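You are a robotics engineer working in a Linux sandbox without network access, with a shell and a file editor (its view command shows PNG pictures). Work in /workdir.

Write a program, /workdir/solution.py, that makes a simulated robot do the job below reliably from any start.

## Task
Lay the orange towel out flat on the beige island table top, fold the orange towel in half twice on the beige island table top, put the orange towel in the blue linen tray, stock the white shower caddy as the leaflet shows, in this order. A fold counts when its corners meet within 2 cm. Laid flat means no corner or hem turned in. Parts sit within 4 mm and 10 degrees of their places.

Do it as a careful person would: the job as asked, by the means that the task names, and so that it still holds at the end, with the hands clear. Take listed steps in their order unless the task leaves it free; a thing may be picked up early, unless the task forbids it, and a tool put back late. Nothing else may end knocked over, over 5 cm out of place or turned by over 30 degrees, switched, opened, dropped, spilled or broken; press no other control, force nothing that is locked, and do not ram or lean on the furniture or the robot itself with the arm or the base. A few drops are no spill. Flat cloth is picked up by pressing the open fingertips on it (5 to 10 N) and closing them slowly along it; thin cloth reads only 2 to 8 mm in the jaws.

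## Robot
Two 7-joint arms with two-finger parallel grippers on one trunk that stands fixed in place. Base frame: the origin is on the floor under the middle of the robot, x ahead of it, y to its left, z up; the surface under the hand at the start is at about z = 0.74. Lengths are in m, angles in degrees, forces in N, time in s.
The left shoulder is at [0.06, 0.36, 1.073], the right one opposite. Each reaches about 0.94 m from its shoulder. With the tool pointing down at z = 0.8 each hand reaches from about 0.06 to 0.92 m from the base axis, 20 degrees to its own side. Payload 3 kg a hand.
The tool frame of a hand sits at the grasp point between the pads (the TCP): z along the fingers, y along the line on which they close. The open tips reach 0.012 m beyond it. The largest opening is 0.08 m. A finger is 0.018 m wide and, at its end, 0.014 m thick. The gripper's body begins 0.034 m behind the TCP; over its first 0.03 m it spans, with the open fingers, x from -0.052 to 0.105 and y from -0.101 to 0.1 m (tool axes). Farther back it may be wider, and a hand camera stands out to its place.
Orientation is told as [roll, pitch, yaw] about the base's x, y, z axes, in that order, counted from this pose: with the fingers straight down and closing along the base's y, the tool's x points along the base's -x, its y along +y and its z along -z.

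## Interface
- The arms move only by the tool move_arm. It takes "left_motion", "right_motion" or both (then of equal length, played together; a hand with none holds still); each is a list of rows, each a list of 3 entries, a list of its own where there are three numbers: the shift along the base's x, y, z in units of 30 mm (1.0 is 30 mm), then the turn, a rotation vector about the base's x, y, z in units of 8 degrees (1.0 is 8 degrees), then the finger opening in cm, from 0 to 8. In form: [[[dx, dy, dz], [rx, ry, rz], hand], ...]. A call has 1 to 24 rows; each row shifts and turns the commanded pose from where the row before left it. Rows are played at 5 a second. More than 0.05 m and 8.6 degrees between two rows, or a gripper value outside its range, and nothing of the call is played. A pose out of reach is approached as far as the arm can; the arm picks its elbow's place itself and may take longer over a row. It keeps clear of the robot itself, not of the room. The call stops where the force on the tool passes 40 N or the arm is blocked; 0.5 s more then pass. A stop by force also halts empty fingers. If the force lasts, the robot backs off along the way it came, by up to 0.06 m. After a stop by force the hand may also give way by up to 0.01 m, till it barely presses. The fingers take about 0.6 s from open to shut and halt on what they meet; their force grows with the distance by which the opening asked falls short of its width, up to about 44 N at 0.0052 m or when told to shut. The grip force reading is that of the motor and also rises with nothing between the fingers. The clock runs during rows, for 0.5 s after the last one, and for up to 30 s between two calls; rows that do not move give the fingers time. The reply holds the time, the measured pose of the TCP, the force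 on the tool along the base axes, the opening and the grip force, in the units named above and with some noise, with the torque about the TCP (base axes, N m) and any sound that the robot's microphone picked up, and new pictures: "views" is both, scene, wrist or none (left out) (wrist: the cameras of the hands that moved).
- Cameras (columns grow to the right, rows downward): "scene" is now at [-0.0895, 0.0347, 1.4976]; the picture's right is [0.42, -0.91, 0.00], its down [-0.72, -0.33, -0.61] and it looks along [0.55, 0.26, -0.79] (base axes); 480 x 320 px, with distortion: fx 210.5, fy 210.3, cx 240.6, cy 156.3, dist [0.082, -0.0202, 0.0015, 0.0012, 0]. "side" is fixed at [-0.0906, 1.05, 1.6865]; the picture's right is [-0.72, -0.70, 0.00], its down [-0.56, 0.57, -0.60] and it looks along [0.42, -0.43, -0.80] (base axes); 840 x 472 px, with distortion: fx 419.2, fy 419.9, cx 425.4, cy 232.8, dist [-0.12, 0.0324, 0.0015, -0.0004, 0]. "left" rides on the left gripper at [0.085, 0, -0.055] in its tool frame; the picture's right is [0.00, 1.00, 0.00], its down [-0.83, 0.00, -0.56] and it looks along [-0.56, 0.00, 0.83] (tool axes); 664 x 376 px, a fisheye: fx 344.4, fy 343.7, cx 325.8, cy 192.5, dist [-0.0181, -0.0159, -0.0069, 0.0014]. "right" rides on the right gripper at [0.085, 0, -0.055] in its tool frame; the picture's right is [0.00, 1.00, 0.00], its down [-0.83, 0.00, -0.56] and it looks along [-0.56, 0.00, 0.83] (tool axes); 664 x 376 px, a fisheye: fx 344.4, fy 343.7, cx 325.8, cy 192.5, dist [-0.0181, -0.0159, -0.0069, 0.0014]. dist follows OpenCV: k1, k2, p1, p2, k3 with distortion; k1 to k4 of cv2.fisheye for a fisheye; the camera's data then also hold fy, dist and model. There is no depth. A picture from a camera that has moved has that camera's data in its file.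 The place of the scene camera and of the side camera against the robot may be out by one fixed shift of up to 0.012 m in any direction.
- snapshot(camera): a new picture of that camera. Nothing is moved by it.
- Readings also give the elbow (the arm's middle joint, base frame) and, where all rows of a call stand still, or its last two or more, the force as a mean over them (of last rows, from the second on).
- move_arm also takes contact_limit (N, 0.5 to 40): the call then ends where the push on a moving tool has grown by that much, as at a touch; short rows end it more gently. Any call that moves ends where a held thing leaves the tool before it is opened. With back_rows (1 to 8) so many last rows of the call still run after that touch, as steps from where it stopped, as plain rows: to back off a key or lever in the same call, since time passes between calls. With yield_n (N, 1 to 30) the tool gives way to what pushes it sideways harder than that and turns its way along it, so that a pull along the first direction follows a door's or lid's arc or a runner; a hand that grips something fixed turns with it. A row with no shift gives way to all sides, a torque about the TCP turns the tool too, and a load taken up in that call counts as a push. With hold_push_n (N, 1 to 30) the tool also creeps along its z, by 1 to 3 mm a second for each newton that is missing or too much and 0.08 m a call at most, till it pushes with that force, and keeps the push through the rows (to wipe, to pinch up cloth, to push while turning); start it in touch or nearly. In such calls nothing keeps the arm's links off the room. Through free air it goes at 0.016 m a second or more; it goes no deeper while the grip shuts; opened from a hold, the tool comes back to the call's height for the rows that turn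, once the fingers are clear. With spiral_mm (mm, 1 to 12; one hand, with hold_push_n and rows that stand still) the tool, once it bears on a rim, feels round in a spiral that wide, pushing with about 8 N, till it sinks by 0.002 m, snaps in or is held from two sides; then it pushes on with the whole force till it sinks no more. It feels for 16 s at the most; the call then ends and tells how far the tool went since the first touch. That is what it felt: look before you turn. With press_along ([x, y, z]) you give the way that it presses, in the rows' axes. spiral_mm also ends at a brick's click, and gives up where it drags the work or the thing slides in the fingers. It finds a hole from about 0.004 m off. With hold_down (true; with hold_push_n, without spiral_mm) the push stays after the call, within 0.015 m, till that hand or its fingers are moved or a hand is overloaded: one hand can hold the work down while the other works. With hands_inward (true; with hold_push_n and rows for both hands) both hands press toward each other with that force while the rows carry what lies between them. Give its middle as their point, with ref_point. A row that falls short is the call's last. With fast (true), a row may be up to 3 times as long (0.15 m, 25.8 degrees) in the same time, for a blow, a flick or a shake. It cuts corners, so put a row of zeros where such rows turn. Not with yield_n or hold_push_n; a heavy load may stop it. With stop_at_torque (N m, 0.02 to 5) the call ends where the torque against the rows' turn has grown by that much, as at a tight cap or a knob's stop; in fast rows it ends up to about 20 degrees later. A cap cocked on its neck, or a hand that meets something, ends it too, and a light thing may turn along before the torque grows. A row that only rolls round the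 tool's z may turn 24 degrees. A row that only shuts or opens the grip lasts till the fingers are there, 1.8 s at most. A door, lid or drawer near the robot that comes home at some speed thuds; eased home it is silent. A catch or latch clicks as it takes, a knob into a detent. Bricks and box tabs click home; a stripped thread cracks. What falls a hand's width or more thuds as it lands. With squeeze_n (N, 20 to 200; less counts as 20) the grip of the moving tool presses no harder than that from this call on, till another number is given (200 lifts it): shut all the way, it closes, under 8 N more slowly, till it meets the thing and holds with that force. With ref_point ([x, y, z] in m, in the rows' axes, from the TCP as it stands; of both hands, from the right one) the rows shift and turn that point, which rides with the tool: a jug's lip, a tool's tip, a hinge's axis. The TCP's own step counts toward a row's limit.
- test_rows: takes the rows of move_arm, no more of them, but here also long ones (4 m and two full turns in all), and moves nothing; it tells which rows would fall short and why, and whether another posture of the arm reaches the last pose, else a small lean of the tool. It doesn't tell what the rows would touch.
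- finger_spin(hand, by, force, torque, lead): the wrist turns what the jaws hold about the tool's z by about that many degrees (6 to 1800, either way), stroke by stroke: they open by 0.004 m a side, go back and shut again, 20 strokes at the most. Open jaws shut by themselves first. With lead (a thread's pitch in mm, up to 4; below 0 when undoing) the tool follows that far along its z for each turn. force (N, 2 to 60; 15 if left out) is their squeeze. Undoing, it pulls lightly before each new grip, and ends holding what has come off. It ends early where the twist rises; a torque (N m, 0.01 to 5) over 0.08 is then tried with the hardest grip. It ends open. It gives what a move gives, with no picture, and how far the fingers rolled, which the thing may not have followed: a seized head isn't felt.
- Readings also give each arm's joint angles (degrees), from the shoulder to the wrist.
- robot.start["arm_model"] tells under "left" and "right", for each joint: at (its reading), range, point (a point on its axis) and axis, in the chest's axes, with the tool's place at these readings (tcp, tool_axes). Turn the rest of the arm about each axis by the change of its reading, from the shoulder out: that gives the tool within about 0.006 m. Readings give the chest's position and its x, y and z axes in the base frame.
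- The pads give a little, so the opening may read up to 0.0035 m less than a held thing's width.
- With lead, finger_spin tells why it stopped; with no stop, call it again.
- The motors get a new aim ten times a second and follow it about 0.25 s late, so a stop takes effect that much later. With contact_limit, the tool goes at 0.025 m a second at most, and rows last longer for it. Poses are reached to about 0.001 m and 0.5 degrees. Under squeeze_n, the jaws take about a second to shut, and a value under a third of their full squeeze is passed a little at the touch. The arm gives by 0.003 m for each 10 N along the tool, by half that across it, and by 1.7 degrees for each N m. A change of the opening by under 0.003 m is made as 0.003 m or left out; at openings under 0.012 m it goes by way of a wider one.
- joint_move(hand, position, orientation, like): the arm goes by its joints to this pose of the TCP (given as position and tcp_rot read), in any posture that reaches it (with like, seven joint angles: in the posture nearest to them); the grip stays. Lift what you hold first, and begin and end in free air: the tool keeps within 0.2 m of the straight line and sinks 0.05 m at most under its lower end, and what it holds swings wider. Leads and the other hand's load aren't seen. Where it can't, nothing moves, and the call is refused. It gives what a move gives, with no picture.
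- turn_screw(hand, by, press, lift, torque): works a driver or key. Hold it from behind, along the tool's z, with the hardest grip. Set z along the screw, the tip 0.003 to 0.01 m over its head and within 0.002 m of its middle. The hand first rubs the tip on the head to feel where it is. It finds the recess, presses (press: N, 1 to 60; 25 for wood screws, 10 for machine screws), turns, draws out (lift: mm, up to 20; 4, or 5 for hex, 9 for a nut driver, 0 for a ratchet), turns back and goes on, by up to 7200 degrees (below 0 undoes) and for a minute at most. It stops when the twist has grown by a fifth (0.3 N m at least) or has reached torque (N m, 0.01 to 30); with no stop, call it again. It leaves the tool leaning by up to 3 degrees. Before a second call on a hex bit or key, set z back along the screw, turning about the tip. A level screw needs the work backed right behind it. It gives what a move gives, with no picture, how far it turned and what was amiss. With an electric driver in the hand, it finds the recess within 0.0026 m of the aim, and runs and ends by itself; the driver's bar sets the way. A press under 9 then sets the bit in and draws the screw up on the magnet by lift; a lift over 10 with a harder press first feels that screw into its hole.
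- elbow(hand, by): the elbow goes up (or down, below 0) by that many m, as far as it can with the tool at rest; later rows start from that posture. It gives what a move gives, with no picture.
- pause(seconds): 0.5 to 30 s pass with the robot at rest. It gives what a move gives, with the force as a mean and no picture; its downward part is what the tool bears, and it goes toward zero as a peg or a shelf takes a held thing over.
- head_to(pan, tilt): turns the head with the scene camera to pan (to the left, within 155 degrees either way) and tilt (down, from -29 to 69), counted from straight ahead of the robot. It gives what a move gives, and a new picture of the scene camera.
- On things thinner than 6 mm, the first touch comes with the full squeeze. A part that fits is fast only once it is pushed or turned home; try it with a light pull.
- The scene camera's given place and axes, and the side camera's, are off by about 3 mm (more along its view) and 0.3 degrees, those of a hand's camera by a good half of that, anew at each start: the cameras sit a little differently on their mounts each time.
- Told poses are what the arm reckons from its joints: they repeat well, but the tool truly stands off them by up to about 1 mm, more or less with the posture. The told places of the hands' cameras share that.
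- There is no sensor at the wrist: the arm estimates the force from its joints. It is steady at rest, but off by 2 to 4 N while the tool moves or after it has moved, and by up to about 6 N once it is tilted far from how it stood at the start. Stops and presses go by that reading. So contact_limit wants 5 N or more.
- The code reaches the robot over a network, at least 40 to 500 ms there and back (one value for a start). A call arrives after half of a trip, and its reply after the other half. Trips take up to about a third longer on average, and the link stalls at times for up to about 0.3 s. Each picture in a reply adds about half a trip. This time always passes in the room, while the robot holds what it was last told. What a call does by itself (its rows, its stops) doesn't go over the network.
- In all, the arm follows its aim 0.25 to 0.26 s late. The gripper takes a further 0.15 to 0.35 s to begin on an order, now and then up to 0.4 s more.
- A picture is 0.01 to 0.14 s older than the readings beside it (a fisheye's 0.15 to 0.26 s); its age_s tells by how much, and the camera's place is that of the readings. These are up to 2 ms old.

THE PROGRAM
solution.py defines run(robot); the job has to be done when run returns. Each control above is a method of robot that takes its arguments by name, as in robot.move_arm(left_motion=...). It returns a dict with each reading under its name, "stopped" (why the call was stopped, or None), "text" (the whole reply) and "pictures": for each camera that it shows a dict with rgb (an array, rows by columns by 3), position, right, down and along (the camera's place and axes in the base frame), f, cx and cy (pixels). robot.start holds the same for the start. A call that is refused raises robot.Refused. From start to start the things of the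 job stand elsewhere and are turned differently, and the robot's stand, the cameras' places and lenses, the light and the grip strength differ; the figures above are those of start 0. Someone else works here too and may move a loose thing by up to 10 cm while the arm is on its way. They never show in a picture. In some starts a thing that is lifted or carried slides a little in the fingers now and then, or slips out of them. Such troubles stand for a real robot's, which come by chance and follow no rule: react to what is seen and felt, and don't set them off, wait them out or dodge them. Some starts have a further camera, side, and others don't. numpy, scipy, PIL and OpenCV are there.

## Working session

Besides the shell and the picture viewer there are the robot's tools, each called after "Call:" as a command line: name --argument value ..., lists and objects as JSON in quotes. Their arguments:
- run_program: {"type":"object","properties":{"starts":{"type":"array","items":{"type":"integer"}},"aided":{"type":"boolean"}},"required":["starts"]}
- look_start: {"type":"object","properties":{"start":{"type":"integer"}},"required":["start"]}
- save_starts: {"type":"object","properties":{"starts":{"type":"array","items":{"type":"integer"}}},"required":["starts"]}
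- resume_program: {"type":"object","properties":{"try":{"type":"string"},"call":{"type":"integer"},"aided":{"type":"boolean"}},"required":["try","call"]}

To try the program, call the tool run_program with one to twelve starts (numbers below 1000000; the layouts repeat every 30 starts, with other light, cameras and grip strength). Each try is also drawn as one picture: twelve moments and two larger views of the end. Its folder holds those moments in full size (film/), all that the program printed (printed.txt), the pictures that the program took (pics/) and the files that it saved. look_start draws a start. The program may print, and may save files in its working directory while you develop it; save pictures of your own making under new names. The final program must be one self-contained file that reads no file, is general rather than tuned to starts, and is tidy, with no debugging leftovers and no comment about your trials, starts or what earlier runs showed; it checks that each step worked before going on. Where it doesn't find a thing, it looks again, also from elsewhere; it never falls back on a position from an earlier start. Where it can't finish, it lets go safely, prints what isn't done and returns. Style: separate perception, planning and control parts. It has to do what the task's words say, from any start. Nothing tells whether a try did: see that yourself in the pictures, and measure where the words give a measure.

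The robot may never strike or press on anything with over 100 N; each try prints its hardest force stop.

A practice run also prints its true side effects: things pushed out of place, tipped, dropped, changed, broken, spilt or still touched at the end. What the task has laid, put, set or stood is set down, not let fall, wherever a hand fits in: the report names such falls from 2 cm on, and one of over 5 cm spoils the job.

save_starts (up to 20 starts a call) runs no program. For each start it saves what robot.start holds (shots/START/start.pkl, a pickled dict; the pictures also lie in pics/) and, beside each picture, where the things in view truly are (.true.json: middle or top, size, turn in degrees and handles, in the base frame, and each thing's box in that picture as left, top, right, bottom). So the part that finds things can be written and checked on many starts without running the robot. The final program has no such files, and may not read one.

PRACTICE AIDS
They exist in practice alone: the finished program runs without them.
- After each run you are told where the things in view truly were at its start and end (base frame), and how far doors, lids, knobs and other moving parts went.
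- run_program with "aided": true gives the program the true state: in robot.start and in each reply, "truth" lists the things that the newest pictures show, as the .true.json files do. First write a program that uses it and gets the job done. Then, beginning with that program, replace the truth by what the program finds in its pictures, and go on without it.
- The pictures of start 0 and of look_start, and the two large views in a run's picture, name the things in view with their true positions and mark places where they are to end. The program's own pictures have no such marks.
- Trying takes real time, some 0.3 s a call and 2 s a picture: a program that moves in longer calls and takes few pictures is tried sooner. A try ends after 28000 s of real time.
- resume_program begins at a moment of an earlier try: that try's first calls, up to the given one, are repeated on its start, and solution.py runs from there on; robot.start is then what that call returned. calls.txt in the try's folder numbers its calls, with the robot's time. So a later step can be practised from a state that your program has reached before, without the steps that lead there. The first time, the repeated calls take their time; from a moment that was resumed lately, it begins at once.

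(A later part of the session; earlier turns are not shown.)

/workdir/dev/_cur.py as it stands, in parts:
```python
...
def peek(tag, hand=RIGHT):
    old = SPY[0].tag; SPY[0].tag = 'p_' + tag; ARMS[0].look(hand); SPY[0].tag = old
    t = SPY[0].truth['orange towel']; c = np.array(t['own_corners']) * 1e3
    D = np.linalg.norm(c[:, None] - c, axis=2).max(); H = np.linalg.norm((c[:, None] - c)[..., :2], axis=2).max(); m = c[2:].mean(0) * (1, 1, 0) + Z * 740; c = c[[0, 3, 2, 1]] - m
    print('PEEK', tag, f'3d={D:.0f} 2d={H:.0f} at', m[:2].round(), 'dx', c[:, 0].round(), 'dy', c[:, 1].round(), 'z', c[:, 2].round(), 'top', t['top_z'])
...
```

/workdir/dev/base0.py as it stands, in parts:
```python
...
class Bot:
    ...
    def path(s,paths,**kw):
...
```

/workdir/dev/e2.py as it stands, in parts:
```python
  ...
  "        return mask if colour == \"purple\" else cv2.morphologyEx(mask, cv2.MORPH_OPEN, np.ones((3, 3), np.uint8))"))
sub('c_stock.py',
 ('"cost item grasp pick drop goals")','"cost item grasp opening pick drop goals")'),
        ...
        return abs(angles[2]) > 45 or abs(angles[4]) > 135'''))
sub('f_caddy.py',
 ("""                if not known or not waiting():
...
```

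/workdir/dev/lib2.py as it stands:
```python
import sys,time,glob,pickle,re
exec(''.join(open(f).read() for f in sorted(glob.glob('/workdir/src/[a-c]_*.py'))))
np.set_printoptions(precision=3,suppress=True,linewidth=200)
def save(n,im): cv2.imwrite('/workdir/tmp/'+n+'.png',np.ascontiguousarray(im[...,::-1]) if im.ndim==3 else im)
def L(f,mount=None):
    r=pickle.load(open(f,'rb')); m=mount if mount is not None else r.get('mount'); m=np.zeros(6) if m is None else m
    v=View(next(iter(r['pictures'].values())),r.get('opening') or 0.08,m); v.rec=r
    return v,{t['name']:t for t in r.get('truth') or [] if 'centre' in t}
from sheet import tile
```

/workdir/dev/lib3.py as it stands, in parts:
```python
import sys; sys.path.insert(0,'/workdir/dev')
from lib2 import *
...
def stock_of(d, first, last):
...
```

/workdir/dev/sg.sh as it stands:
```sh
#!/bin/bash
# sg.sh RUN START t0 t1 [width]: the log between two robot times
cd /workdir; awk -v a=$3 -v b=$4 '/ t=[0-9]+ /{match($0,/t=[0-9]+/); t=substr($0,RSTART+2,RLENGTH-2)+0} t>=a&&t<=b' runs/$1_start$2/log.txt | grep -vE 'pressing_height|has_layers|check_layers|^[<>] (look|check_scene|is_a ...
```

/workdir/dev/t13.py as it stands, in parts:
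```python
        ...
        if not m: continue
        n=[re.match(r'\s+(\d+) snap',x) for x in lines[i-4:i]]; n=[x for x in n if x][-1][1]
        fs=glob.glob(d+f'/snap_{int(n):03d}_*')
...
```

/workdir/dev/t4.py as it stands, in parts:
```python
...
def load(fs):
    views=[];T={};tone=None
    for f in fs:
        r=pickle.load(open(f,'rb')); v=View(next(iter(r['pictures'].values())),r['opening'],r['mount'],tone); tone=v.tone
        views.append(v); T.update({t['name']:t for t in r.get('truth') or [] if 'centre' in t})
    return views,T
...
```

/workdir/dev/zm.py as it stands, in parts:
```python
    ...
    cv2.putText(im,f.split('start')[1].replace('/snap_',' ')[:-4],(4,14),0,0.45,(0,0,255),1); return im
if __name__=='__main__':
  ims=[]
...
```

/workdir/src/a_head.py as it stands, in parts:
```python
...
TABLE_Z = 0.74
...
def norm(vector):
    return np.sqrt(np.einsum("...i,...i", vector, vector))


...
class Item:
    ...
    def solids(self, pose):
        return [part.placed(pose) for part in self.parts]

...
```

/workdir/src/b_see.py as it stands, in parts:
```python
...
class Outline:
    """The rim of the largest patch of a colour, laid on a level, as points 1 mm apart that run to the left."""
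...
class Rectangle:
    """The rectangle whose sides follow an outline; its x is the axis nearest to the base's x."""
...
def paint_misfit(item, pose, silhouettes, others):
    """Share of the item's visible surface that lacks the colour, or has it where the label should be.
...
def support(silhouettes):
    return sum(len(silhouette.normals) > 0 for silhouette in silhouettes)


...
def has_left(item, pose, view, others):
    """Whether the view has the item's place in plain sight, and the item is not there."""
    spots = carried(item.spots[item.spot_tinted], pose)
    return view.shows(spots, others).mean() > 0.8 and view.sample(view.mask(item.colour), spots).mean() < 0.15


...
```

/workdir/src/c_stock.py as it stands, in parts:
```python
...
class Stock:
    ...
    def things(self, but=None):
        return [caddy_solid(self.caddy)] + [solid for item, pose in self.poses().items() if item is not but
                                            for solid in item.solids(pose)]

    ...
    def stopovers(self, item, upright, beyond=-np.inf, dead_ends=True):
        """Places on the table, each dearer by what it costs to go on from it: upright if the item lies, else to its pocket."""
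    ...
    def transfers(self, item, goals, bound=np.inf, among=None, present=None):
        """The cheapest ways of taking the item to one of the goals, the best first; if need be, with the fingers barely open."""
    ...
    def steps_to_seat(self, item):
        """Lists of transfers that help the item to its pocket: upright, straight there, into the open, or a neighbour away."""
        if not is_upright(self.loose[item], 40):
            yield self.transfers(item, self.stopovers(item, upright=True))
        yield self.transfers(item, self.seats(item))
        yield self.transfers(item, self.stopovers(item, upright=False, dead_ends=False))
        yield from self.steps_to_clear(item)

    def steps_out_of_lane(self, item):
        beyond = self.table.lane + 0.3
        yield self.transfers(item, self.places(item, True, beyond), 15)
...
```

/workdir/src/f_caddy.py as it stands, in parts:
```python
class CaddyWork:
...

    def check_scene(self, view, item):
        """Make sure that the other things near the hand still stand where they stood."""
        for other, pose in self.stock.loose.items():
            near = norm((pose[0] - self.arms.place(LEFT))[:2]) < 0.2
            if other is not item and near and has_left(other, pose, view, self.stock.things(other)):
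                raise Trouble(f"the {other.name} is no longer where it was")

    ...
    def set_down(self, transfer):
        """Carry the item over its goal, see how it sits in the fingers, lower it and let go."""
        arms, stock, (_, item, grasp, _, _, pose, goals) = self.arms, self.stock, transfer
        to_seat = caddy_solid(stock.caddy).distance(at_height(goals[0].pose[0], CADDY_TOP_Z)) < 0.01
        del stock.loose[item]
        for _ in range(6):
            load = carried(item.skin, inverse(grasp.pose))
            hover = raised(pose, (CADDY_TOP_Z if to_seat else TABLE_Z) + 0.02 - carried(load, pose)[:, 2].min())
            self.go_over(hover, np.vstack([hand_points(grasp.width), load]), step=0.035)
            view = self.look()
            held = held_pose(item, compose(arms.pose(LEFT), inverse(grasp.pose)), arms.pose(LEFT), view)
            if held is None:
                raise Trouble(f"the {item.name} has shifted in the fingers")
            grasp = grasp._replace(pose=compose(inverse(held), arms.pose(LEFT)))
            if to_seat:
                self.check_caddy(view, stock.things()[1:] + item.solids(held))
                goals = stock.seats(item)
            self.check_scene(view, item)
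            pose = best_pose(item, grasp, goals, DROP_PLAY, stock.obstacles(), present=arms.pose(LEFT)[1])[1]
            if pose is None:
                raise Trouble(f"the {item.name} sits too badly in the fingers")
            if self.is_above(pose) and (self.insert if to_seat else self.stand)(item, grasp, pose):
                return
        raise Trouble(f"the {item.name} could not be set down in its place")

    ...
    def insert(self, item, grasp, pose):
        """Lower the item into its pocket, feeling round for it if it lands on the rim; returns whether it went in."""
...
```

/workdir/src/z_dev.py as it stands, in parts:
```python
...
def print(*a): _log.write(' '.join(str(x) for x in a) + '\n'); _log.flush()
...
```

```bash
cd /workdir; grep -E "^=    pink" runs/072_start253/log.txt | cut -c1-150; cat > dev/t16.py <<'E'
from lib3 import *
import lib2, lib3
_s=lib2.settle
def st2(item,pose,*a):
    r=_s(item,pose,*a)
    if item.colour==sys.argv[4]: print(r[0][0].round(4), r[0][1][:,2].round(2), r[0][1][:,0].round(2), round(r[1],2), round(paint_misfit(item,r[0],a[0],a[1]),2), support(a[0]))
    return r
lib2.settle=st2
st,vs,T=stock_of('/workdir/runs/'+sys.argv[1],int(sys.argv[2]),int(sys.argv[3]))
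print([ (t['centre'],t['tilt'],t['yaw']) for n,t in T.items() if n.startswith(sys.argv[4])])
E
cd dev; python t16.py 072_start253 11 36 pink; python t16.py 072_start241 11 36 yellow;  python t16.py 072_start242 11 36 pink
```

```text
=    pink P([0.5066, 0.6136, 0.773] z=[0.0, 0.0, 1.0] x=-29.3) vs true [-0.4  0.6  0. ] t0 y-29.0
=    pink P([0.4109, 0.9996, 0.763] z=[0.0, 0.0, 1.0] x=150.8) vs true [-1.1  1.6  0. ] t0 y-29.0
[0.505 0.614 0.773] [0. 0. 1.] [-0.87  0.49  0.  ] 0.36 0.12 6
[0.505 0.614 0.773] [0. 0. 1.] [ 0.87 -0.49  0.  ] 0.36 0.12 6
[0.502 0.597 0.751] [-0.5  -0.86  0.  ] [ 0.86 -0.5  -0.  ] 0.64 0.29 6
[0.502 0.597 0.751] [0.5  0.86 0.  ] [-0.86  0.5   0.  ] 0.64 0.29 6
[0.505 0.612 0.768] [-0.89  0.45  0.  ] [-0.  0. -1.] 0.39 0.08 6
[0.505 0.612 0.768] [ 0.89 -0.45  0.  ] [ 0. -0. -1.] 0.39 0.08 6
[0.505 0.614 0.773] [0. 0. 1.] [ 0.87 -0.49  0.  ] 0.36 0.12 6
[0.505 0.614 0.773] [0. 0. 1.] [-0.87  0.49  0.  ] 0.36 0.12 6
[0.505 0.603 0.761] [0.5  0.87 0.  ] [-0.87  0.5  -0.  ] 0.66 0.23 6
[0.505 0.603 0.761] [-0.5  -0.87  0.  ] [ 0.87 -0.5  -0.  ] 0.65 0.23 6
[0.505 0.612 0.768] [ 0.89 -0.45  0.  ] [ 0. -0. -1.] 0.39 0.08 6
[0.505 0.612 0.768] [ 0.89 -0.45  0.  ] [ 0. -0. -1.] 0.39 0.08 6
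[0.819 0.738 0.784] [0.52 0.08 0.85] [-0.86  0.06  0.51] 0.57 0.36 7
[0.855 0.74  0.763] [0. 0. 1.] [0.89 0.46 0.  ] 0.77 0.6 7
[0.885 0.73  0.751] [ 0.97 -0.25  0.  ] [ 0.25  0.97 -0.  ] 0.73 0.47 7
[0.888 0.725 0.751] [-0.25 -0.97  0.  ] [ 0.97 -0.25 -0.  ] 0.73 0.5 7
[0.816 0.739 0.779] [-0.86  0.03  0.5 ] [-0.5   0.02 -0.87] 0.61 0.34 7
[0.836 0.74  0.768] [0.67 0.74 0.  ] [ 0.  0. -1.] 0.71 0.58 7
[0.505 0.614 0.773] [0. 0. 1.] [-0.87  0.49  0.  ] 0.36 0.12 6
[0.505 0.614 0.773] [0. 0. 1.] [ 0.87 -0.49  0.  ] 0.36 0.12 6
[0.502 0.597 0.751] [-0.5  -0.86  0.  ] [ 0.86 -0.5  -0.  ] 0.64 0.29 6
[0.502 0.597 0.751] [0.5  0.86 0.  ] [-0.86  0.5   0.  ] 0.64 0.29 6
[0.505 0.612 0.768] [-0.89  0.45  0.  ] [-0.  0. -1.] 0.39 0.08 6
[0.505 0.612 0.768] [ 0.89 -0.45  0.  ] [ 0. -0. -1.] 0.39 0.08 6
[0.505 0.614 0.773] [0. 0. 1.] [ 0.87 -0.49  0.  ] 0.36 0.12 6
[0.505 0.614 0.773] [0. 0. 1.] [-0.87  0.49  0.  ] 0.36 0.12 6
[0.505 0.603 0.761] [0.5  0.87 0.  ] [-0.87  0.5  -0.  ] 0.66 0.23 6
[0.505 0.603 0.761] [-0.5  -0.87  0.  ] [ 0.87 -0.5  -0.  ] 0.65 0.23 6
[0.505 0.612 0.768] [ 0.89 -0.45  0.  ] [ 0. -0. -1.] 0.39 0.08 6
[0.505 0.612 0.768] [ 0.89 -0.45  0.  ] [ 0. -0. -1.] 0.39 0.08 6
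[0.819 0.738 0.784] [0.52 0.08 0.85] [-0.86  0.06  0.51] 0.57 0.36 7
[0.855 0.74  0.763] [0. 0. 1.] [0.89 0.46 0.  ] 0.77 0.6 7
[0.885 0.73  0.751] [ 0.97 -0.25  0.  ] [ 0.25  0.97 -0.  ] 0.73 0.47 7
[0.888 0.725 0.751] [-0.25 -0.97  0.  ] [ 0.97 -0.25 -0.  ] 0.73 0.5 7
[0.816 0.739 0.779] [-0.86  0.03  0.5 ] [-0.5   0.02 -0.87] 0.61 0.34 7
[0.836 0.74  0.768] [0.67 0.74 0.  ] [ 0.  0. -1.] 0.71 0.58 7
[([0.507, 0.613, 0.773], 0, -29.0)]
[0.326 0.707 0.768] [-0.05  0.1   0.99] [ 1.   -0.03  0.05] 0.18 0.0 6
[0.326 0.707 0.768] [-0.05  0.1   0.99] [ 1.   -0.03  0.05] 0.18 0.0 6
[0.325 0.696 0.76 ] [ 0.01 -1.    0.  ] [1.   0.01 0.  ] 0.66 0.49 6
[0.325 0.696 0.76 ] [ 0.01 -1.    0.  ] [ 1.    0.01 -0.  ] 0.66 0.47 6
[0.329 0.706 0.771] [-1.   -0.04  0.  ] [-0. -0. -1.] 0.68 0.85 6
[0.329 0.705 0.771] [-1.   -0.04  0.  ] [-0. -0. -1.] 0.68 0.85 6
[([0.327, 0.707, 0.773], 0, -178.0)]
[0.363 0.787 0.77 ] [-0.28  0.03  0.96] [0.83 0.51 0.23] 0.12 0.04 5
[0.363 0.787 0.77 ] [-0.28  0.03  0.96] [0.83 0.51 0.23] 0.12 0.04 5
[0.359 0.793 0.761] [ 0.62 -0.78  0.  ] [ 0.78  0.62 -0.  ] 0.49 0.17 5
[0.359 0.793 0.761] [ 0.62 -0.78  0.  ] [0.78 0.62 0.  ] 0.49 0.17 5
[0.364 0.788 0.769] [0.83 0.56 0.06] [ 0.11 -0.06 -0.99] 0.25 0.06 5
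[0.364 0.788 0.769] [0.83 0.56 0.06] [ 0.11 -0.06 -0.99] 0.25 0.06 5
[([0.363, 0.787, 0.77], 16, -149.0)]
```

```bash
cd /workdir; python - <<'E'
import sys; sys.path.insert(0,'/workdir/dev'); from ed import sub
sub('c_stock.py', ('''        """Lists of transfers that help the item to its pocket: upright, straight there, into the open, or a neighbour away."""
''','''        """Lists of transfers that help the item to its pocket: upright, straight there, into the open, or a neighbour away.

        Before that, any item behind the caddy comes into the open, since the seated ones would wall it in.
        """
        for other, pose in self.loose.items():
            ahead, aside, _ = pose[0] - self.caddy[0]
            if other is not item and ahead > 0.07 and abs(aside) < 0.2:
                yield self.transfers(other, self.stopovers(other, upright=False))
'''))
sub('f_caddy.py', ('''    def check_scene(self, view, item):
        """Make sure that the other things near the hand still stand where they stood."""''','''    def check_scene(self, view, item, load=()):
        """Make sure that the other things near the hand still stand where they stood; the hand's load may hide them."""'''),
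('has_left(other, pose, view, self.stock.things(other))','has_left(other, pose, view, [*self.stock.things(other), *load])'),
('''            self.check_scene(view, item)
            pose = best_pose''','''            self.check_scene(view, item, item.solids(held))
            pose = best_pose'''))
E
dev/sg.sh 072 263 322 352 200 | grep -v "^[<>]" | tail -22;  dev/sg.sh 072 263 594 620.5 200 | grep -E "^  [0-9]+ " | tail -7 | cut -c1-200
```

```text
  179 t=326 m  l: [0.55,0.2351,0.8313] [0.0,0.5,-89.9] F[-0.2,0.9,-1.1] o=0.0799 r: [0.5176,-0.0803,1.0195] [-0.2,-0.2,45.0] F[1.6,0.2,0.4] o=0.0799 
  180 t=328 m  l: [0.5512,0.2347,0.7721] [0.3,0.1,-89.9] F[-0.7,1.2,0.6] o=0.0799 
  181 t=329 m {'hold_push_n': 7} l: [0.5518,0.2348,0.7687] [0.3,0.0,-89.9] F[-1.5,1.0,4.6] o=0.0799 
  182 t=331 m {'hold_push_n': 7} l: [0.5503,0.2937,0.767] [0.0,-0.3,-90.0] F[0.4,-3.0,6.2] o=0.0797 
  183 t=332 m  l: [0.5494,0.2952,0.8436] [0.0,-0.2,-90.0] F[0.4,-0.3,-2.2] o=0.0799 
  184 t=334 m  l: [0.5506,0.2385,1.0464] [-0.1,23.1,-90.1] F[0.5,1.4,-2.1] o=0.0799 r: [0.5174,-0.0804,1.0207] [-0.2,-0.2,45.0] F[0.3,0.1,0.0] o=0.0799 
  185 snap left look [[0.484,0.182,0.743],[0.48,0.176,0.757],[0.47,0.182,0.753],[0.476,0.174,0.75]] 0.27 0.774
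CORNERS [([0.623,0.175],138,7),([0.477,0.418],-47,11),([0.625,0.399],-143,42),([0.472,0.182],37,47)]
  186 t=336 m  l: [0.5178,0.5791,1.0201] [-0.1,-0.3,-45.1] F[-1.0,-0.8,0.6] o=0.0799 
  187 t=339 m  r: [0.5898,0.0174,1.1104] [0.1,22.9,90.3] F[0.5,-1.7,-0.5] o=0.0799 
  188 t=340 m  r: [0.5899,0.0173,1.1104] [0.1,22.8,90.3] F[0.4,-1.3,-0.6] o=0.0799 
  189 snap right put_in_tray [[0.484,0.182,0.743],[0.48,0.176,0.757],[0.47,0.182,0.753],[0.476,0.174,0.75]] 0.27 0.774
  190 t=343 m  r: [0.5198,0.1999,0.8122] [10.1,0.2,-2.1] F[1.3,0.5,1.6] o=0.0799 
  191 t=344 m  r: [0.5211,0.1998,0.7771] [10.1,-0.2,-2.0] F[1.4,1.2,0.9] o=0.0799 
  192 t=345 m {'contact_limit': 12} r: [0.5205,0.1991,0.7623] [10.1,-0.2,-2.0] F[0.7,-0.2,2.4] o=0.0799 
  193 t=347 m {'hold_push_n': 10} r: [0.521,0.1998,0.7609] [9.6,-0.1,-2.1] F[-1.5,-4.0,8.6] o=0.0799 
  194 t=351 m {'hold_push_n': 10} r: [0.523,0.2312,0.7616] [18.8,-0.1,-1.8] F[1.5,-1.2,10.3] o=0.0117 
! take_end: a layer of the towel slipped out of the fingers
! put_in_tray: a layer of the towel slipped out of the fingers
Beginning again with the towel: a layer of the towel slipped out of the fingers
  195 t=352 m  l: [0.5179,0.5792,1.02] [0.1,-0.1,-45.2] F[-0.4,0.2,0.5] o=0.0799 
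  196 t=352 m  l: [0.5179,0.5792,1.0199] [0.1,-0.1,-45.2] F[-0.4,0.2,0.5] o=0.0799 
  321 t=608 m  r: [0.5896,0.0183,1.111] [0.1,22.9,89.9] F[0.3,0.8,0.6] o=0.0799 
  322 t=609 m  r: [0.5895,0.0182,1.111] [0.0,22.9,89.8] F[0.4,0.6,0.4] o=0.0799 
  323 snap right put_in_tray [[0.488,0.174,0.763],[0.493,0.176,0.743],[0.48,0.179,0.75],[0.474,0.181,0.759]] 0.27 0.774
  324 t=613 m  r: [0.5274,0.1981,0.8119] [9.6,0.3,-0.1] F[0.5,-0.3,0.5] o=0.0799 
  325 t=614 m  r: [0.527,0.1978,0.7771] [10.2,0.0,0.0] F[0.4,-0.9,-0.1] o=0.0799 
  326 t=615 m {'contact_limit': 12} r: [0.5276,0.1983,0.7617] [10.3,0.0,0.0] F[1.5,-0.7,1.7] o=0.0799 
  327 t=616 m {'hold_push_n': 10} r: [0.5277,0.1983,0.761] [9.8,0.0,-0.1] F[-0.8,-3.9,9.1] o=0.0799 
```

```bash
cd /workdir; for d in runs/07[0-2]_start*; do awk -v d=${d##*/} '/^> take_end/{f=1} f&&/hold_push_n/{n++; if(n%2==0){match($0,/r: .*o=[0-9.]+/); print d, substr($0,RSTART,RLENGTH); f=0}}' $d/log.txt; done; echo; for d in runs/072_start*; do awk -v d=${d##*/} '/^> fold/{print d, "fold"} /^> pinch /{f=1} /^[<!] pinch|^> (hang|take_l|check_layers)/{f=0} f&&/hold_push_n/{s=""; t=$0; while(match(t,/o=[0-9.]+/)){s=s" "substr(t,RSTART+2,RLENGTH-2); t=substr(t,RSTART+RLENGTH)}; print d, s}' $d/log.txt; done | awk '{if($1!=p){printf "\n%s:", $1; p=$1}; $1=""; printf "%s |", $0}' | sed 's/0\.0//g' | cut -c1-260
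```

```text
070_start180 r: [0.436, 0.2829, 0.7625] [18.8, -0.3, 0.0] F[-1.0, -1.7, 8.7] o=0.0146
071_start180 r: [0.4362, 0.2819, 0.7632] [18.9, 0.1, 0.2] F[-0.7, -3.2, 11.1] o=0.0148
072_start241 r: [0.4328, 0.2815, 0.7631] [18.9, -0.2, 1.3] F[-1.0, 0.1, 11.2] o=0.0151
072_start242 r: [0.4872, 0.2787, 0.7638] [18.9, -0.3, 0.0] F[0.1, -2.0, 9.4] o=0.0148
072_start244 r: [0.4295, 0.3322, 0.7618] [18.8, -0.1, -0.1] F[-0.7, -2.3, 9.9] o=0.0163
072_start248 r: [0.4871, 0.2358, 0.7638] [18.7, -0.3, 0.3] F[2.9, -0.8, 9.1] o=0.0144
072_start250 r: [0.5325, 0.2292, 0.7613] [19.3, -0.4, 0.0] F[-1.0, -1.4, 9.1] o=0.0181
072_start263 r: [0.523, 0.2312, 0.7616] [18.8, -0.1, -1.8] F[1.5, -1.2, 10.3] o=0.0117
072_start263 r: [0.5278, 0.2302, 0.763] [18.5, -0.4, 0.0] F[3.0, -2.1, 11.3] o=0.0151
072_start266 r: [0.5849, -0.0642, 0.7605] [18.9, -0.1, -2.4] F[-0.4, -2.3, 8.4] o=0.0146


072_start241: 05 | 043 | 05 | fold | 038 082 | fold | 086 096 |
072_start242: 066 | 072 | 076 | fold | 04 066 | fold | 1 1 |
072_start244: 083 | 04 | 065 | fold | 08 05 | fold | 103 075 | 495 49 | 092 14 |
072_start247: 042 | 054 | 081 | 084 | 144 | 075 | 045 | 051 | 081 | fold | 09 054 | fold | 078 075 | 489 483 | 075 069 | 513 516 | 09 066 | 537 549 |
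072_start248: 038 | 042 | 048 | 042 07 | 064 038 | fold | 077 042 | fold | 086 096 |
072_start250: 076 | 047 | 063 | fold | 08 047 | fold | 109 103 |
072_start253: 043 | 041 | 074 | 088 | 041 | 056 | fold | 079 047 | 09 | 072 | 066 | 104 | 059 | 06 | 051 | 079 |  | 536 |
072_start261: 045 | 045 | 058 | fold | 048 045 | fold | 07 109 | 134 083 | 134 | 042 | 064 | 077 | 042 |   | 538 547 | 029 029 | 051  | 544 554 | 064 067 | 054 058 |
072_start263: 041 | 074 | 072 | fold | 065 077 | fold | 094 07 | 497 493 | 086 077 | 052 | 068 | 077 | 074 | fold | 077 047 | fold | 077 088 |
072_start266:  | 547 | 043 | 065 | 119 | 142 | 059 | 063 | 041 | fold | 085 083 | fold | 148 148 |
072_start268: 067 | 036 | 059 |  061 | 538 545 | 063 063 | 061 03 | 07 | 082 | 068 | 067 | 12 | 044 | 067 | 082 |
```

```bash
cd /workdir; awk '/^> fold/{f=1} /^> do/{n++; if(n==2) exit} f&&/snap|^< measure|^> slide|^< lay_flat/' runs/072_start266/log.txt | sed -E 's/, /,/g; s/ real=.*//' | cut -c1-200; grep -B3 "^< lay_flat" runs/072_start266/log.txt | grep -v "^<.look" | cut -c1-220;  grep -B6 "^< lay_flat" runs/072_start266/log.txt | grep snap | cut -c1-200
```

```text
  223 snap right look [[0.542,-0.2,0.743],[0.537,0.095,0.743],[0.558,0.116,0.744],[0.537,-0.18,0.748]] 0.51 0.773
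< measure Rect(mid=[ 0.657 -0.045] yaw=-0.8 size=[234.698 298.382] ext=[242.378 307.91 ] gaps=[ 7.661  4.262  4.926 16.463] bulge=14.7 whole=False)
> slide [ 0.657 -0.045  0.746] [ 0.675 -0.032  0.   ] -90.7951 96.7951 layers=2
  231 snap right look [[0.825,-0.15,0.743],[0.539,-0.153,0.743],[0.519,-0.134,0.745],[0.81,-0.155,0.748]] 0.52 0.76
< measure Rect(mid=[ 0.676 -0.04 ] yaw=-0.2 size=[298.442 234.91 ] ext=[306.289 240.859] gaps=[17.493  5.434  2.601  3.087] bulge=15.4 whole=True)
  244 snap left look [[0.539,-0.178,0.743],[0.536,-0.176,0.748],[0.538,-0.168,0.762],[0.568,-0.181,0.743]] 0.26 0.767
< measure Rect(mid=[ 0.615 -0.063] yaw=-1.4 size=[155.86  236.547] ext=[161.017 240.338] gaps=[6.306 5.979 6.708 6.169] bulge=5.1 whole=True)
> slide [ 0.615 -0.063  0.75 ] [ 0.615 -0.003  0.75 ] 90 layers=4
  251 snap left look [[0.536,-0.118,0.743],[0.533,-0.116,0.748],[0.535,-0.109,0.762],[0.565,-0.122,0.743]] 0.26 0.767
< measure Rect(mid=[ 0.612 -0.005] yaw=-2.4 size=[155.605 237.058] ext=[161.519 240.867] gaps=[6.275 5.931 6.564 5.704] bulge=4.9 whole=True)
  255 snap right put_in_tray [[0.536,-0.118,0.743],[0.533,-0.116,0.748],[0.535,-0.109,0.762],[0.565,-0.122,0.743]] 0.26 0.767
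  269 snap right look [[0.746,-0.42,0.747],[0.747,-0.423,0.752],[0.745,-0.419,0.763],[0.749,-0.395,0.747]] 0.27 0.776
< measure Rect(mid=[ 0.635 -0.346] yaw=-2.2 size=[237.406 153.491] ext=[240.818 157.342] gaps=[0.226 2.888 4.725 8.85 ] bulge=6.7 whole=True)
RECT Rect(mid=[ 0.682 -0.05 ] yaw=1.1 size=[470.574 291.226] ext=[475.217 298.112] gaps=[3.911 4.066 6.237 2.211] bulge=5.9 whole=True)
CORNERS [([0.452, -0.197], 45, 6), ([0.447, 0.09], -45, 12), ([0.914, 0.093], -137, 19), ([0.915, -0.196], 129, 19)]
< pull_in Outline(mid=[ 0.682 -0.052] area=0.966 hidden=0)
< lay_flat Rect(mid=[ 0.682 -0.05 ] yaw=1.1 size=[470.574 291.226] ext=[475.217 298.112] gaps=[3.911 4.066 6.237 2.211] bulge=5.9 whole=True)
  210 snap right look [[0.917, -0.192, 0.745], [0.908, 0.097, 0.76], [0.442, 0.098, 0.743], [0.449, -0.195, 0.743]] 1.0 0.76
```

```bash
cd /workdir; cat > dev/meas.py <<'E'
from lib3 import *
import multiprocessing as mp
def one(d):
    out=[]
    try: lines=open(d+'/log.txt').read().split('\n')
    except: return out
    for i,l in enumerate(lines):
        m=re.match(r'> measure \[(.*?)\] \[(.*?)\](?: (\d+)| layers=(\d+))',l)
        if not m: continue
        layers=int(m[3] or m[4]); size=np.array(m[2].replace(',',' ').split(),float)
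        j=i+1
        while j<len(lines) and not lines[j].startswith(('< measure','! measure')): j+=1
        sn=[re.match(r'\s+(\d+) snap',x) for x in lines[i:j]]; sn=[x for x in sn if x]
        if not sn or j>=len(lines): continue
        f=glob.glob(d+f'/snap_{int(sn[-1][1]):03d}_*')
        if not f: continue
        v,T=L(f[0]); t=T.get('orange towel')
        if not t: continue
        c=np.array(t['own_corners'])[:,:2]
        kind={2:'f1' if size[0]<size[1] else 'tq',4:'f2',6:'tr'}[layers]
        D=norm(c[:,None]-c[None])*1e3
        e=max(D[0,3],D[1,2]) if layers==2 else D.max()
        try: o=Outline(v,'orange',TABLE_Z+0.004*(layers/2+0.5)); r=Rectangle(o)
        except Trouble: continue
        out.append(dict(run=d[-12:].replace('_start','_'),kind=kind,e=e,want=size,size=r.size,ext=r.extent,gaps=r.corner_gaps,bulge=r.bulge,f=f[0],c=np.array(t['own_corners']),ok=lines[j][0]=='<',layers=layers))
    return out
if __name__=='__main__':
    ds=[d for p in sys.argv[1:] for d in sorted(glob.glob('/workdir/runs/'+p))]
    with mp.Pool(2) as p: R=sum(p.map(one,ds),[])
    pickle.dump(R,open('/workdir/tmp/meas.pkl','wb')); print(len(R))
E
cd dev; OMP_NUM_THREADS=1 python meas.py '04[4-9]*' '05*' '06*' '07*'; python - <<'E'
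import pickle,numpy as np
R=pickle.load(open('/workdir/tmp/meas.pkl','rb'))
for k in ('f1','tq'):
    rs=sorted([r for r in R if r['kind']==k],key=lambda r:r['e']); print(k,len(rs), np.percentile([r['e'] for r in rs],[25,50,75,90]).round())
    seen=set()
    for r in rs:
        key=(r['run'][4:],round(r['e']))
        if key in seen: continue
        seen.add(key)
        if r['e']>11 or r['bulge']>0.009: print(r['run'],round(r['e']),((r['size']-r['want'])*1e3).round().astype(int),((r['ext']-r['size'])*1e3).round().astype(int),(r['gaps']*1e3).round().astype(int),round(r['bulge']*1e3),'' if r['ok'] else 'REJ')
E
```

```text
118
f1 30 [ 3.  4.  4. 10.]
072_261 2 [  0 -10] [ 7 13] [3 2 5 3] 11 
044_184 3 [-2 -8] [ 8 10] [4 1 7 4] 10 
044_197 3 [-1 -8] [10 12] [3 1 7 4] 12 
062_210 3 [-3 -8] [ 9 12] [4 1 7 3] 12 
062_220 4 [-3 -7] [10  8] [5 3 6 3] 10 
072_244 4 [-2 -4] [11 10] [3 4 5 3] 9 
044_203 4 [-3 -6] [12  7] [2 1 6 3] 10 
062_219 4 [-2 -5] [ 7 11] [5 3 4 2] 9 
044_180 4 [ -2 -10] [8 9] [3 1 5 3] 9 
072_242 4 [-3 -5] [11 10] [3 0 9 3] 11 
072_263 4 [-5 -3] [12  8] [3 3 1 5] 10 
072_241 4 [ -3 -10] [ 9 13] [6 3 6 3] 11 
062_225 6 [ -1 -10] [ 8 13] [3 3 6 2] 12 
072_266 30 [-1  4] [ 8 10] [ 8  4  5 16] 15 
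072_247 40 [ 6 -6] [12 12] [16  2  7  8] 14 
062_231 40 [3 2] [14 13] [18  7  8 11] 17 
tq 30 [3. 4. 5. 9.]
072_261 3 [-15  -3] [16  7] [ 8 11  2  1] 14 
072_266 28 [ 3 -2] [8 6] [17  5  3  3] 15 
072_247 40 [3 4] [10 13] [14 13 10  2] 13 
062_231 40 [4 2] [11 13] [11 15 11  2] 15 
```

```bash
cd /workdir; for r in 072_start266 072_start247 062_start231; do echo == $r; awk '/^< lay_flat/{f=1; print prev; print} / snap /{prev=$0} f&&/^  [0-9]+ /{print; n++} /^[<!] measure/{if(f) exit}' runs/$r/log.txt | sed -E 's/ j=\[[^]]*\]//g; s/, /,/g; s/ real=.*//; s/F\[[^]]*\] //g' | cut -c1-175 | sed -n '1,2p;5,6p;9,10p;13p'; done
```

```text
== 072_start266
  210 snap right look [[0.917,-0.192,0.745],[0.908,0.097,0.76],[0.442,0.098,0.743],[0.449,-0.195,0.743]] 1.0 0.76
< lay_flat Rect(mid=[ 0.682 -0.05 ] yaw=1.1 size=[470.574 291.226] ext=[475.217 298.112] gaps=[3.911 4.066 6.237 2.211] bulge=5.9 whole=True)
  213 t=363 m {'contact_limit': 12} l: [0.6797,0.0671,0.7583] [0.0,-2.8,-89.0] o=0.0551 r: [0.6838,-0.1675,0.7584] [0.1,-3.3,91.3] o=0.0551 
  214 t=369 m {'hold_push_n': 8} l: [0.6808,0.0663,0.756] [0.2,-2.8,-88.9] o=0.0085 r: [0.6862,-0.1667,0.7564] [-0.2,-2.9,91.3] o=0.0083 
  217 t=380 m  l: [0.6899,0.0641,0.8291] [-30.4,-8.0,-85.7] o=0.0045 r: [0.6899,-0.1673,0.8289] [30.5,-2.6,88.1] o=0.0041 
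  218 t=381 m  l: [0.7543,0.0633,0.7727] [-10.2,-8.9,-88.2] o=0.0045 r: [0.7538,-0.1684,0.7717] [9.9,-2.9,89.7] o=0.0041 
  221 t=388 m  l: [0.5743,0.2788,1.02] [-0.1,0.2,-44.9] o=0.0799 
== 072_start247
  280 snap right look [[0.474,-0.222,0.743],[0.433,0.057,0.743],[0.905,0.102,0.743],[0.935,-0.187,0.746]] 0.97 0.756
< lay_flat Rect(mid=[ 0.685 -0.062] yaw=6.0 size=[468.547 288.16 ] ext=[477.022 296.57 ] gaps=[12.145  1.905  7.781  2.336] bulge=9.4 whole=True)
  283 t=589 m {'contact_limit': 12} l: [0.6727,0.0537,0.7584] [-0.2,-3.3,-83.8] o=0.0549 r: [0.6967,-0.1776,0.7585] [0.0,-2.9,96.0] o=0.0549 
  284 t=596 m {'hold_push_n': 8} l: [0.6734,0.0523,0.7562] [0.4,-3.2,-83.9] o=0.009 r: [0.6972,-0.1771,0.7566] [-0.2,-3.0,95.9] o=0.0054 
  287 t=607 m  l: [0.6863,0.0665,0.8279] [-30.7,-8.0,-85.6] o=0.0042 r: [0.6859,-0.1637,0.8283] [30.1,-2.7,88.4] o=0.0042 
  288 t=609 m  l: [0.7507,0.0654,0.7716] [-9.8,-3.0,-89.7] o=0.0042 r: [0.7511,-0.1636,0.7723] [10.1,-2.8,89.4] o=0.0042 
  291 t=617 m  r: [0.5717,-0.3782,1.02] [-0.2,-0.1,44.9] o=0.0795 
== 062_start231
  69 snap left look [[0.358,0.049,0.743],[0.348,0.342,0.743],[0.825,0.345,0.747],[0.822,0.049,0.745]] 0.99 0.748
< lay_flat Rect(mid=[0.582 0.198] yaw=0.8 size=[472.914 290.972] ext=[476.924 295.928] gaps=[7.533 5.244 4.853 2.418] bulge=6.2 whole=True)
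  72 t=131 m {'contact_limit': 12} l: [0.5807,0.3144,0.7588] [-0.2,-3.0,-89.1] o=0.055 r: [0.5842,0.0807,0.7587] [0.0,-3.0,90.7] o=0.0546 
  73 t=134 m {'hold_push_n': 8} l: [0.5819,0.315,0.756] [0.1,-3.0,-89.2] o=0.0042 r: [0.5836,0.0819,0.7564] [-0.3,-3.3,90.7] o=0.0045 
  76 t=145 m  l: [0.5909,0.3161,0.8281] [-40.5,-2.1,-88.2] o=0.0039 r: [0.591,0.0833,0.8284] [41.2,-11.2,80.2] o=0.004 
  77 t=147 m  l: [0.6559,0.3151,0.7719] [-9.9,-3.1,-89.7] o=0.0039 r: [0.6552,0.083,0.7728] [10.0,-2.9,89.7] o=0.0039 
  80 t=153 m  r: [0.4733,-0.1318,1.0198] [-0.1,-0.5,44.9] o=0.0798 
```

```bash
cd /workdir; python - <<'E'
import pickle,numpy as np
R=pickle.load(open('/workdir/tmp/meas.pkl','rb'))
for k in ('f2','tr'):
    rs=sorted([r for r in R if r['kind']==k],key=lambda r:r['e']); print(k,len(rs))
    seen=set()
    for r in rs:
        key=(r['run'][4:],round(r['e']))
        if key in seen or (k=='tr' and r['run']<'068'): continue
        seen.add(key); c=r['c']; o=np.argsort(c[:,2]); d=((c[o,:2]-c[o[0],:2])*1e3).round().astype(int)[1:].tolist()
        D=np.linalg.norm(c[:,None]-c[None],axis=2).max()*1e3
        print(r['run'],round(r['e']),round(D),(r['size']*1e3).round().astype(int),((r['ext']-r['size'])*1e3).round().astype(int),(r['gaps']*1e3).round().astype(int),round(r['bulge']*1e3),d,'' if r['ok'] else 'REJ')
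E
```

```text
f2 34
072_244 12 18 [158 239] [3 6] [ 7  3 14  4] 10 [[-11, -5], [-11, -4], [-1, -9]] 
072_250 13 18 [157 243] [3 6] [ 6  6 11  3] 8 [[-8, -4], [-11, -4], [1, -10]] 
062_210 14 18 [157 242] [5 5] [ 8  4 15  3] 11 [[-10, -4], [-14, 0], [-3, -8]] 
072_263 14 17 [157 243] [3 3] [ 9  5 14  2] 10 [[-8, -8], [-14, 0], [-4, -6]] 
062_239 15 18 [156 242] [5 2] [ 8  2 18  3] 13 [[-11, -1], [-14, 3], [0, -1]] 
072_241 15 18 [159 244] [3 4] [ 9  4 15  6] 10 [[-10, -6], [-15, 1], [-3, -7]] 
070_180 15 19 [159 246] [4 3] [ 9  4 11  2] 8 [[-10, -2], [-15, 2], [-3, -4]] 
062_219 16 19 [159 244] [2 3] [ 9  6 14  4] 10 [[-9, -4], [-14, -3], [0, -10]] 
072_241 16 19 [159 243] [2 4] [ 9  3 14  5] 10 [[-11, -7], [-16, 0], [-3, -7]] 
062_220 16 18 [159 246] [4 4] [ 9  4 13  3] 9 [[-10, -4], [-16, 0], [-2, -8]] 
062_222 16 18 [157 241] [3 6] [6 4 8 5] 6 [[-10, -7], [-16, -2], [-8, -7]] 
062_216 17 18 [160 246] [2 3] [11  6 12  5] 9 [[-9, -2], [-14, 3], [0, -7]] 
072_242 17 19 [158 244] [3 3] [10  5 10  4] 7 [[-10, -1], [-15, 4], [-1, -6]] 
072_263 19 25 [157 240] [7 6] [ 9  4 14  7] 10 [[-13, 3], [-18, 5], [-3, -3]] 
072_263 20 25 [158 241] [7 5] [ 9  3 14  7] 9 [[-13, 3], [-19, 5], [-5, -2]] 
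062_225 20 21 [158 242] [6 4] [ 9  4 14  6] 9 [[-10, 0], [-15, 5], [3, -3]] 
072_248 20 21 [160 240] [3 6] [ 6  3 13  4] 10 [[-10, -6], [-16, -2], [3, -8]] 
044_180 20 22 [154 232] [ 7 11] [ 5  6 12 13] 11 [[-8, 1], [-11, 5], [9, 1]] 
062_228 25 26 [158 240] [5 7] [ 8  4 17  5] 12 [[-12, 4], [-14, -1], [10, -8]] 
044_200 26 27 [156 242] [11  4] [ 5  2 16 15] 11 [[-16, 3], [-18, 18], [4, 4]] 
044_203 29 29 [156 241] [4 5] [ 5  3 16 10] 11 [[-8, -3], [-12, 9], [14, -3]] 
044_201 32 33 [157 243] [5 7] [ 7  4 16  7] 11 [[-11, 0], [-15, 10], [14, -4]] 
072_266 33 38 [156 237] [5 4] [6 6 7 6] 5 [[29, -3], [-3, 2], [-1, 10]] 
044_197 33 37 [160 242] [ 2 10] [9 7 7 7] 8 [[-10, 0], [-12, -2], [19, -14]] 
044_199 36 36 [155 242] [8 6] [ 9  5 11 10] 8 [[-11, 3], [-15, 11], [17, -6]] 
044_184 37 38 [155 244] [ 9 10] [ 3  2 18 16] 14 [[-26, 10], [-27, 25], [-1, 17]] 
044_193 37 37 [156 241] [7 8] [10  4 11  7] 8 [[-10, 1], [-11, 7], [23, -8]] 
tr 24
070_180 13 19 [227 153] [9 4] [8 8 3 6] 7 [[10, -5], [7, -7], [13, 2]] 
071_180 14 20 [233 154] [3 6] [ 2  8  4 10] 7 [[9, -6], [8, -9], [14, 2]] 
072_250 16 20 [234 154] [4 7] [ 2  7  7 10] 7 [[7, -3], [8, -5], [14, 7]] 
072_242 16 20 [235 155] [3 3] [ 4  6  6 10] 8 [[5, -6], [5, -9], [10, 6]] 
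072_241 16 19 [240 157] [4 5] [7 8 6 9] 7 [[7, -9], [5, -10], [13, 4]] 
072_244 19 23 [235 156] [3 3] [ 6  7  6 10] 7 [[15, -10], [15, -8], [19, 3]] 
072_248 22 25 [238 157] [3 4] [ 7  7  7 10] 8 [[11, -10], [11, -11], [16, 10]] 
072_266 28 29 [237 153] [3 4] [0 3 5 9] 7 [[3, 25], [1, -3], [-1, 1]] 
```

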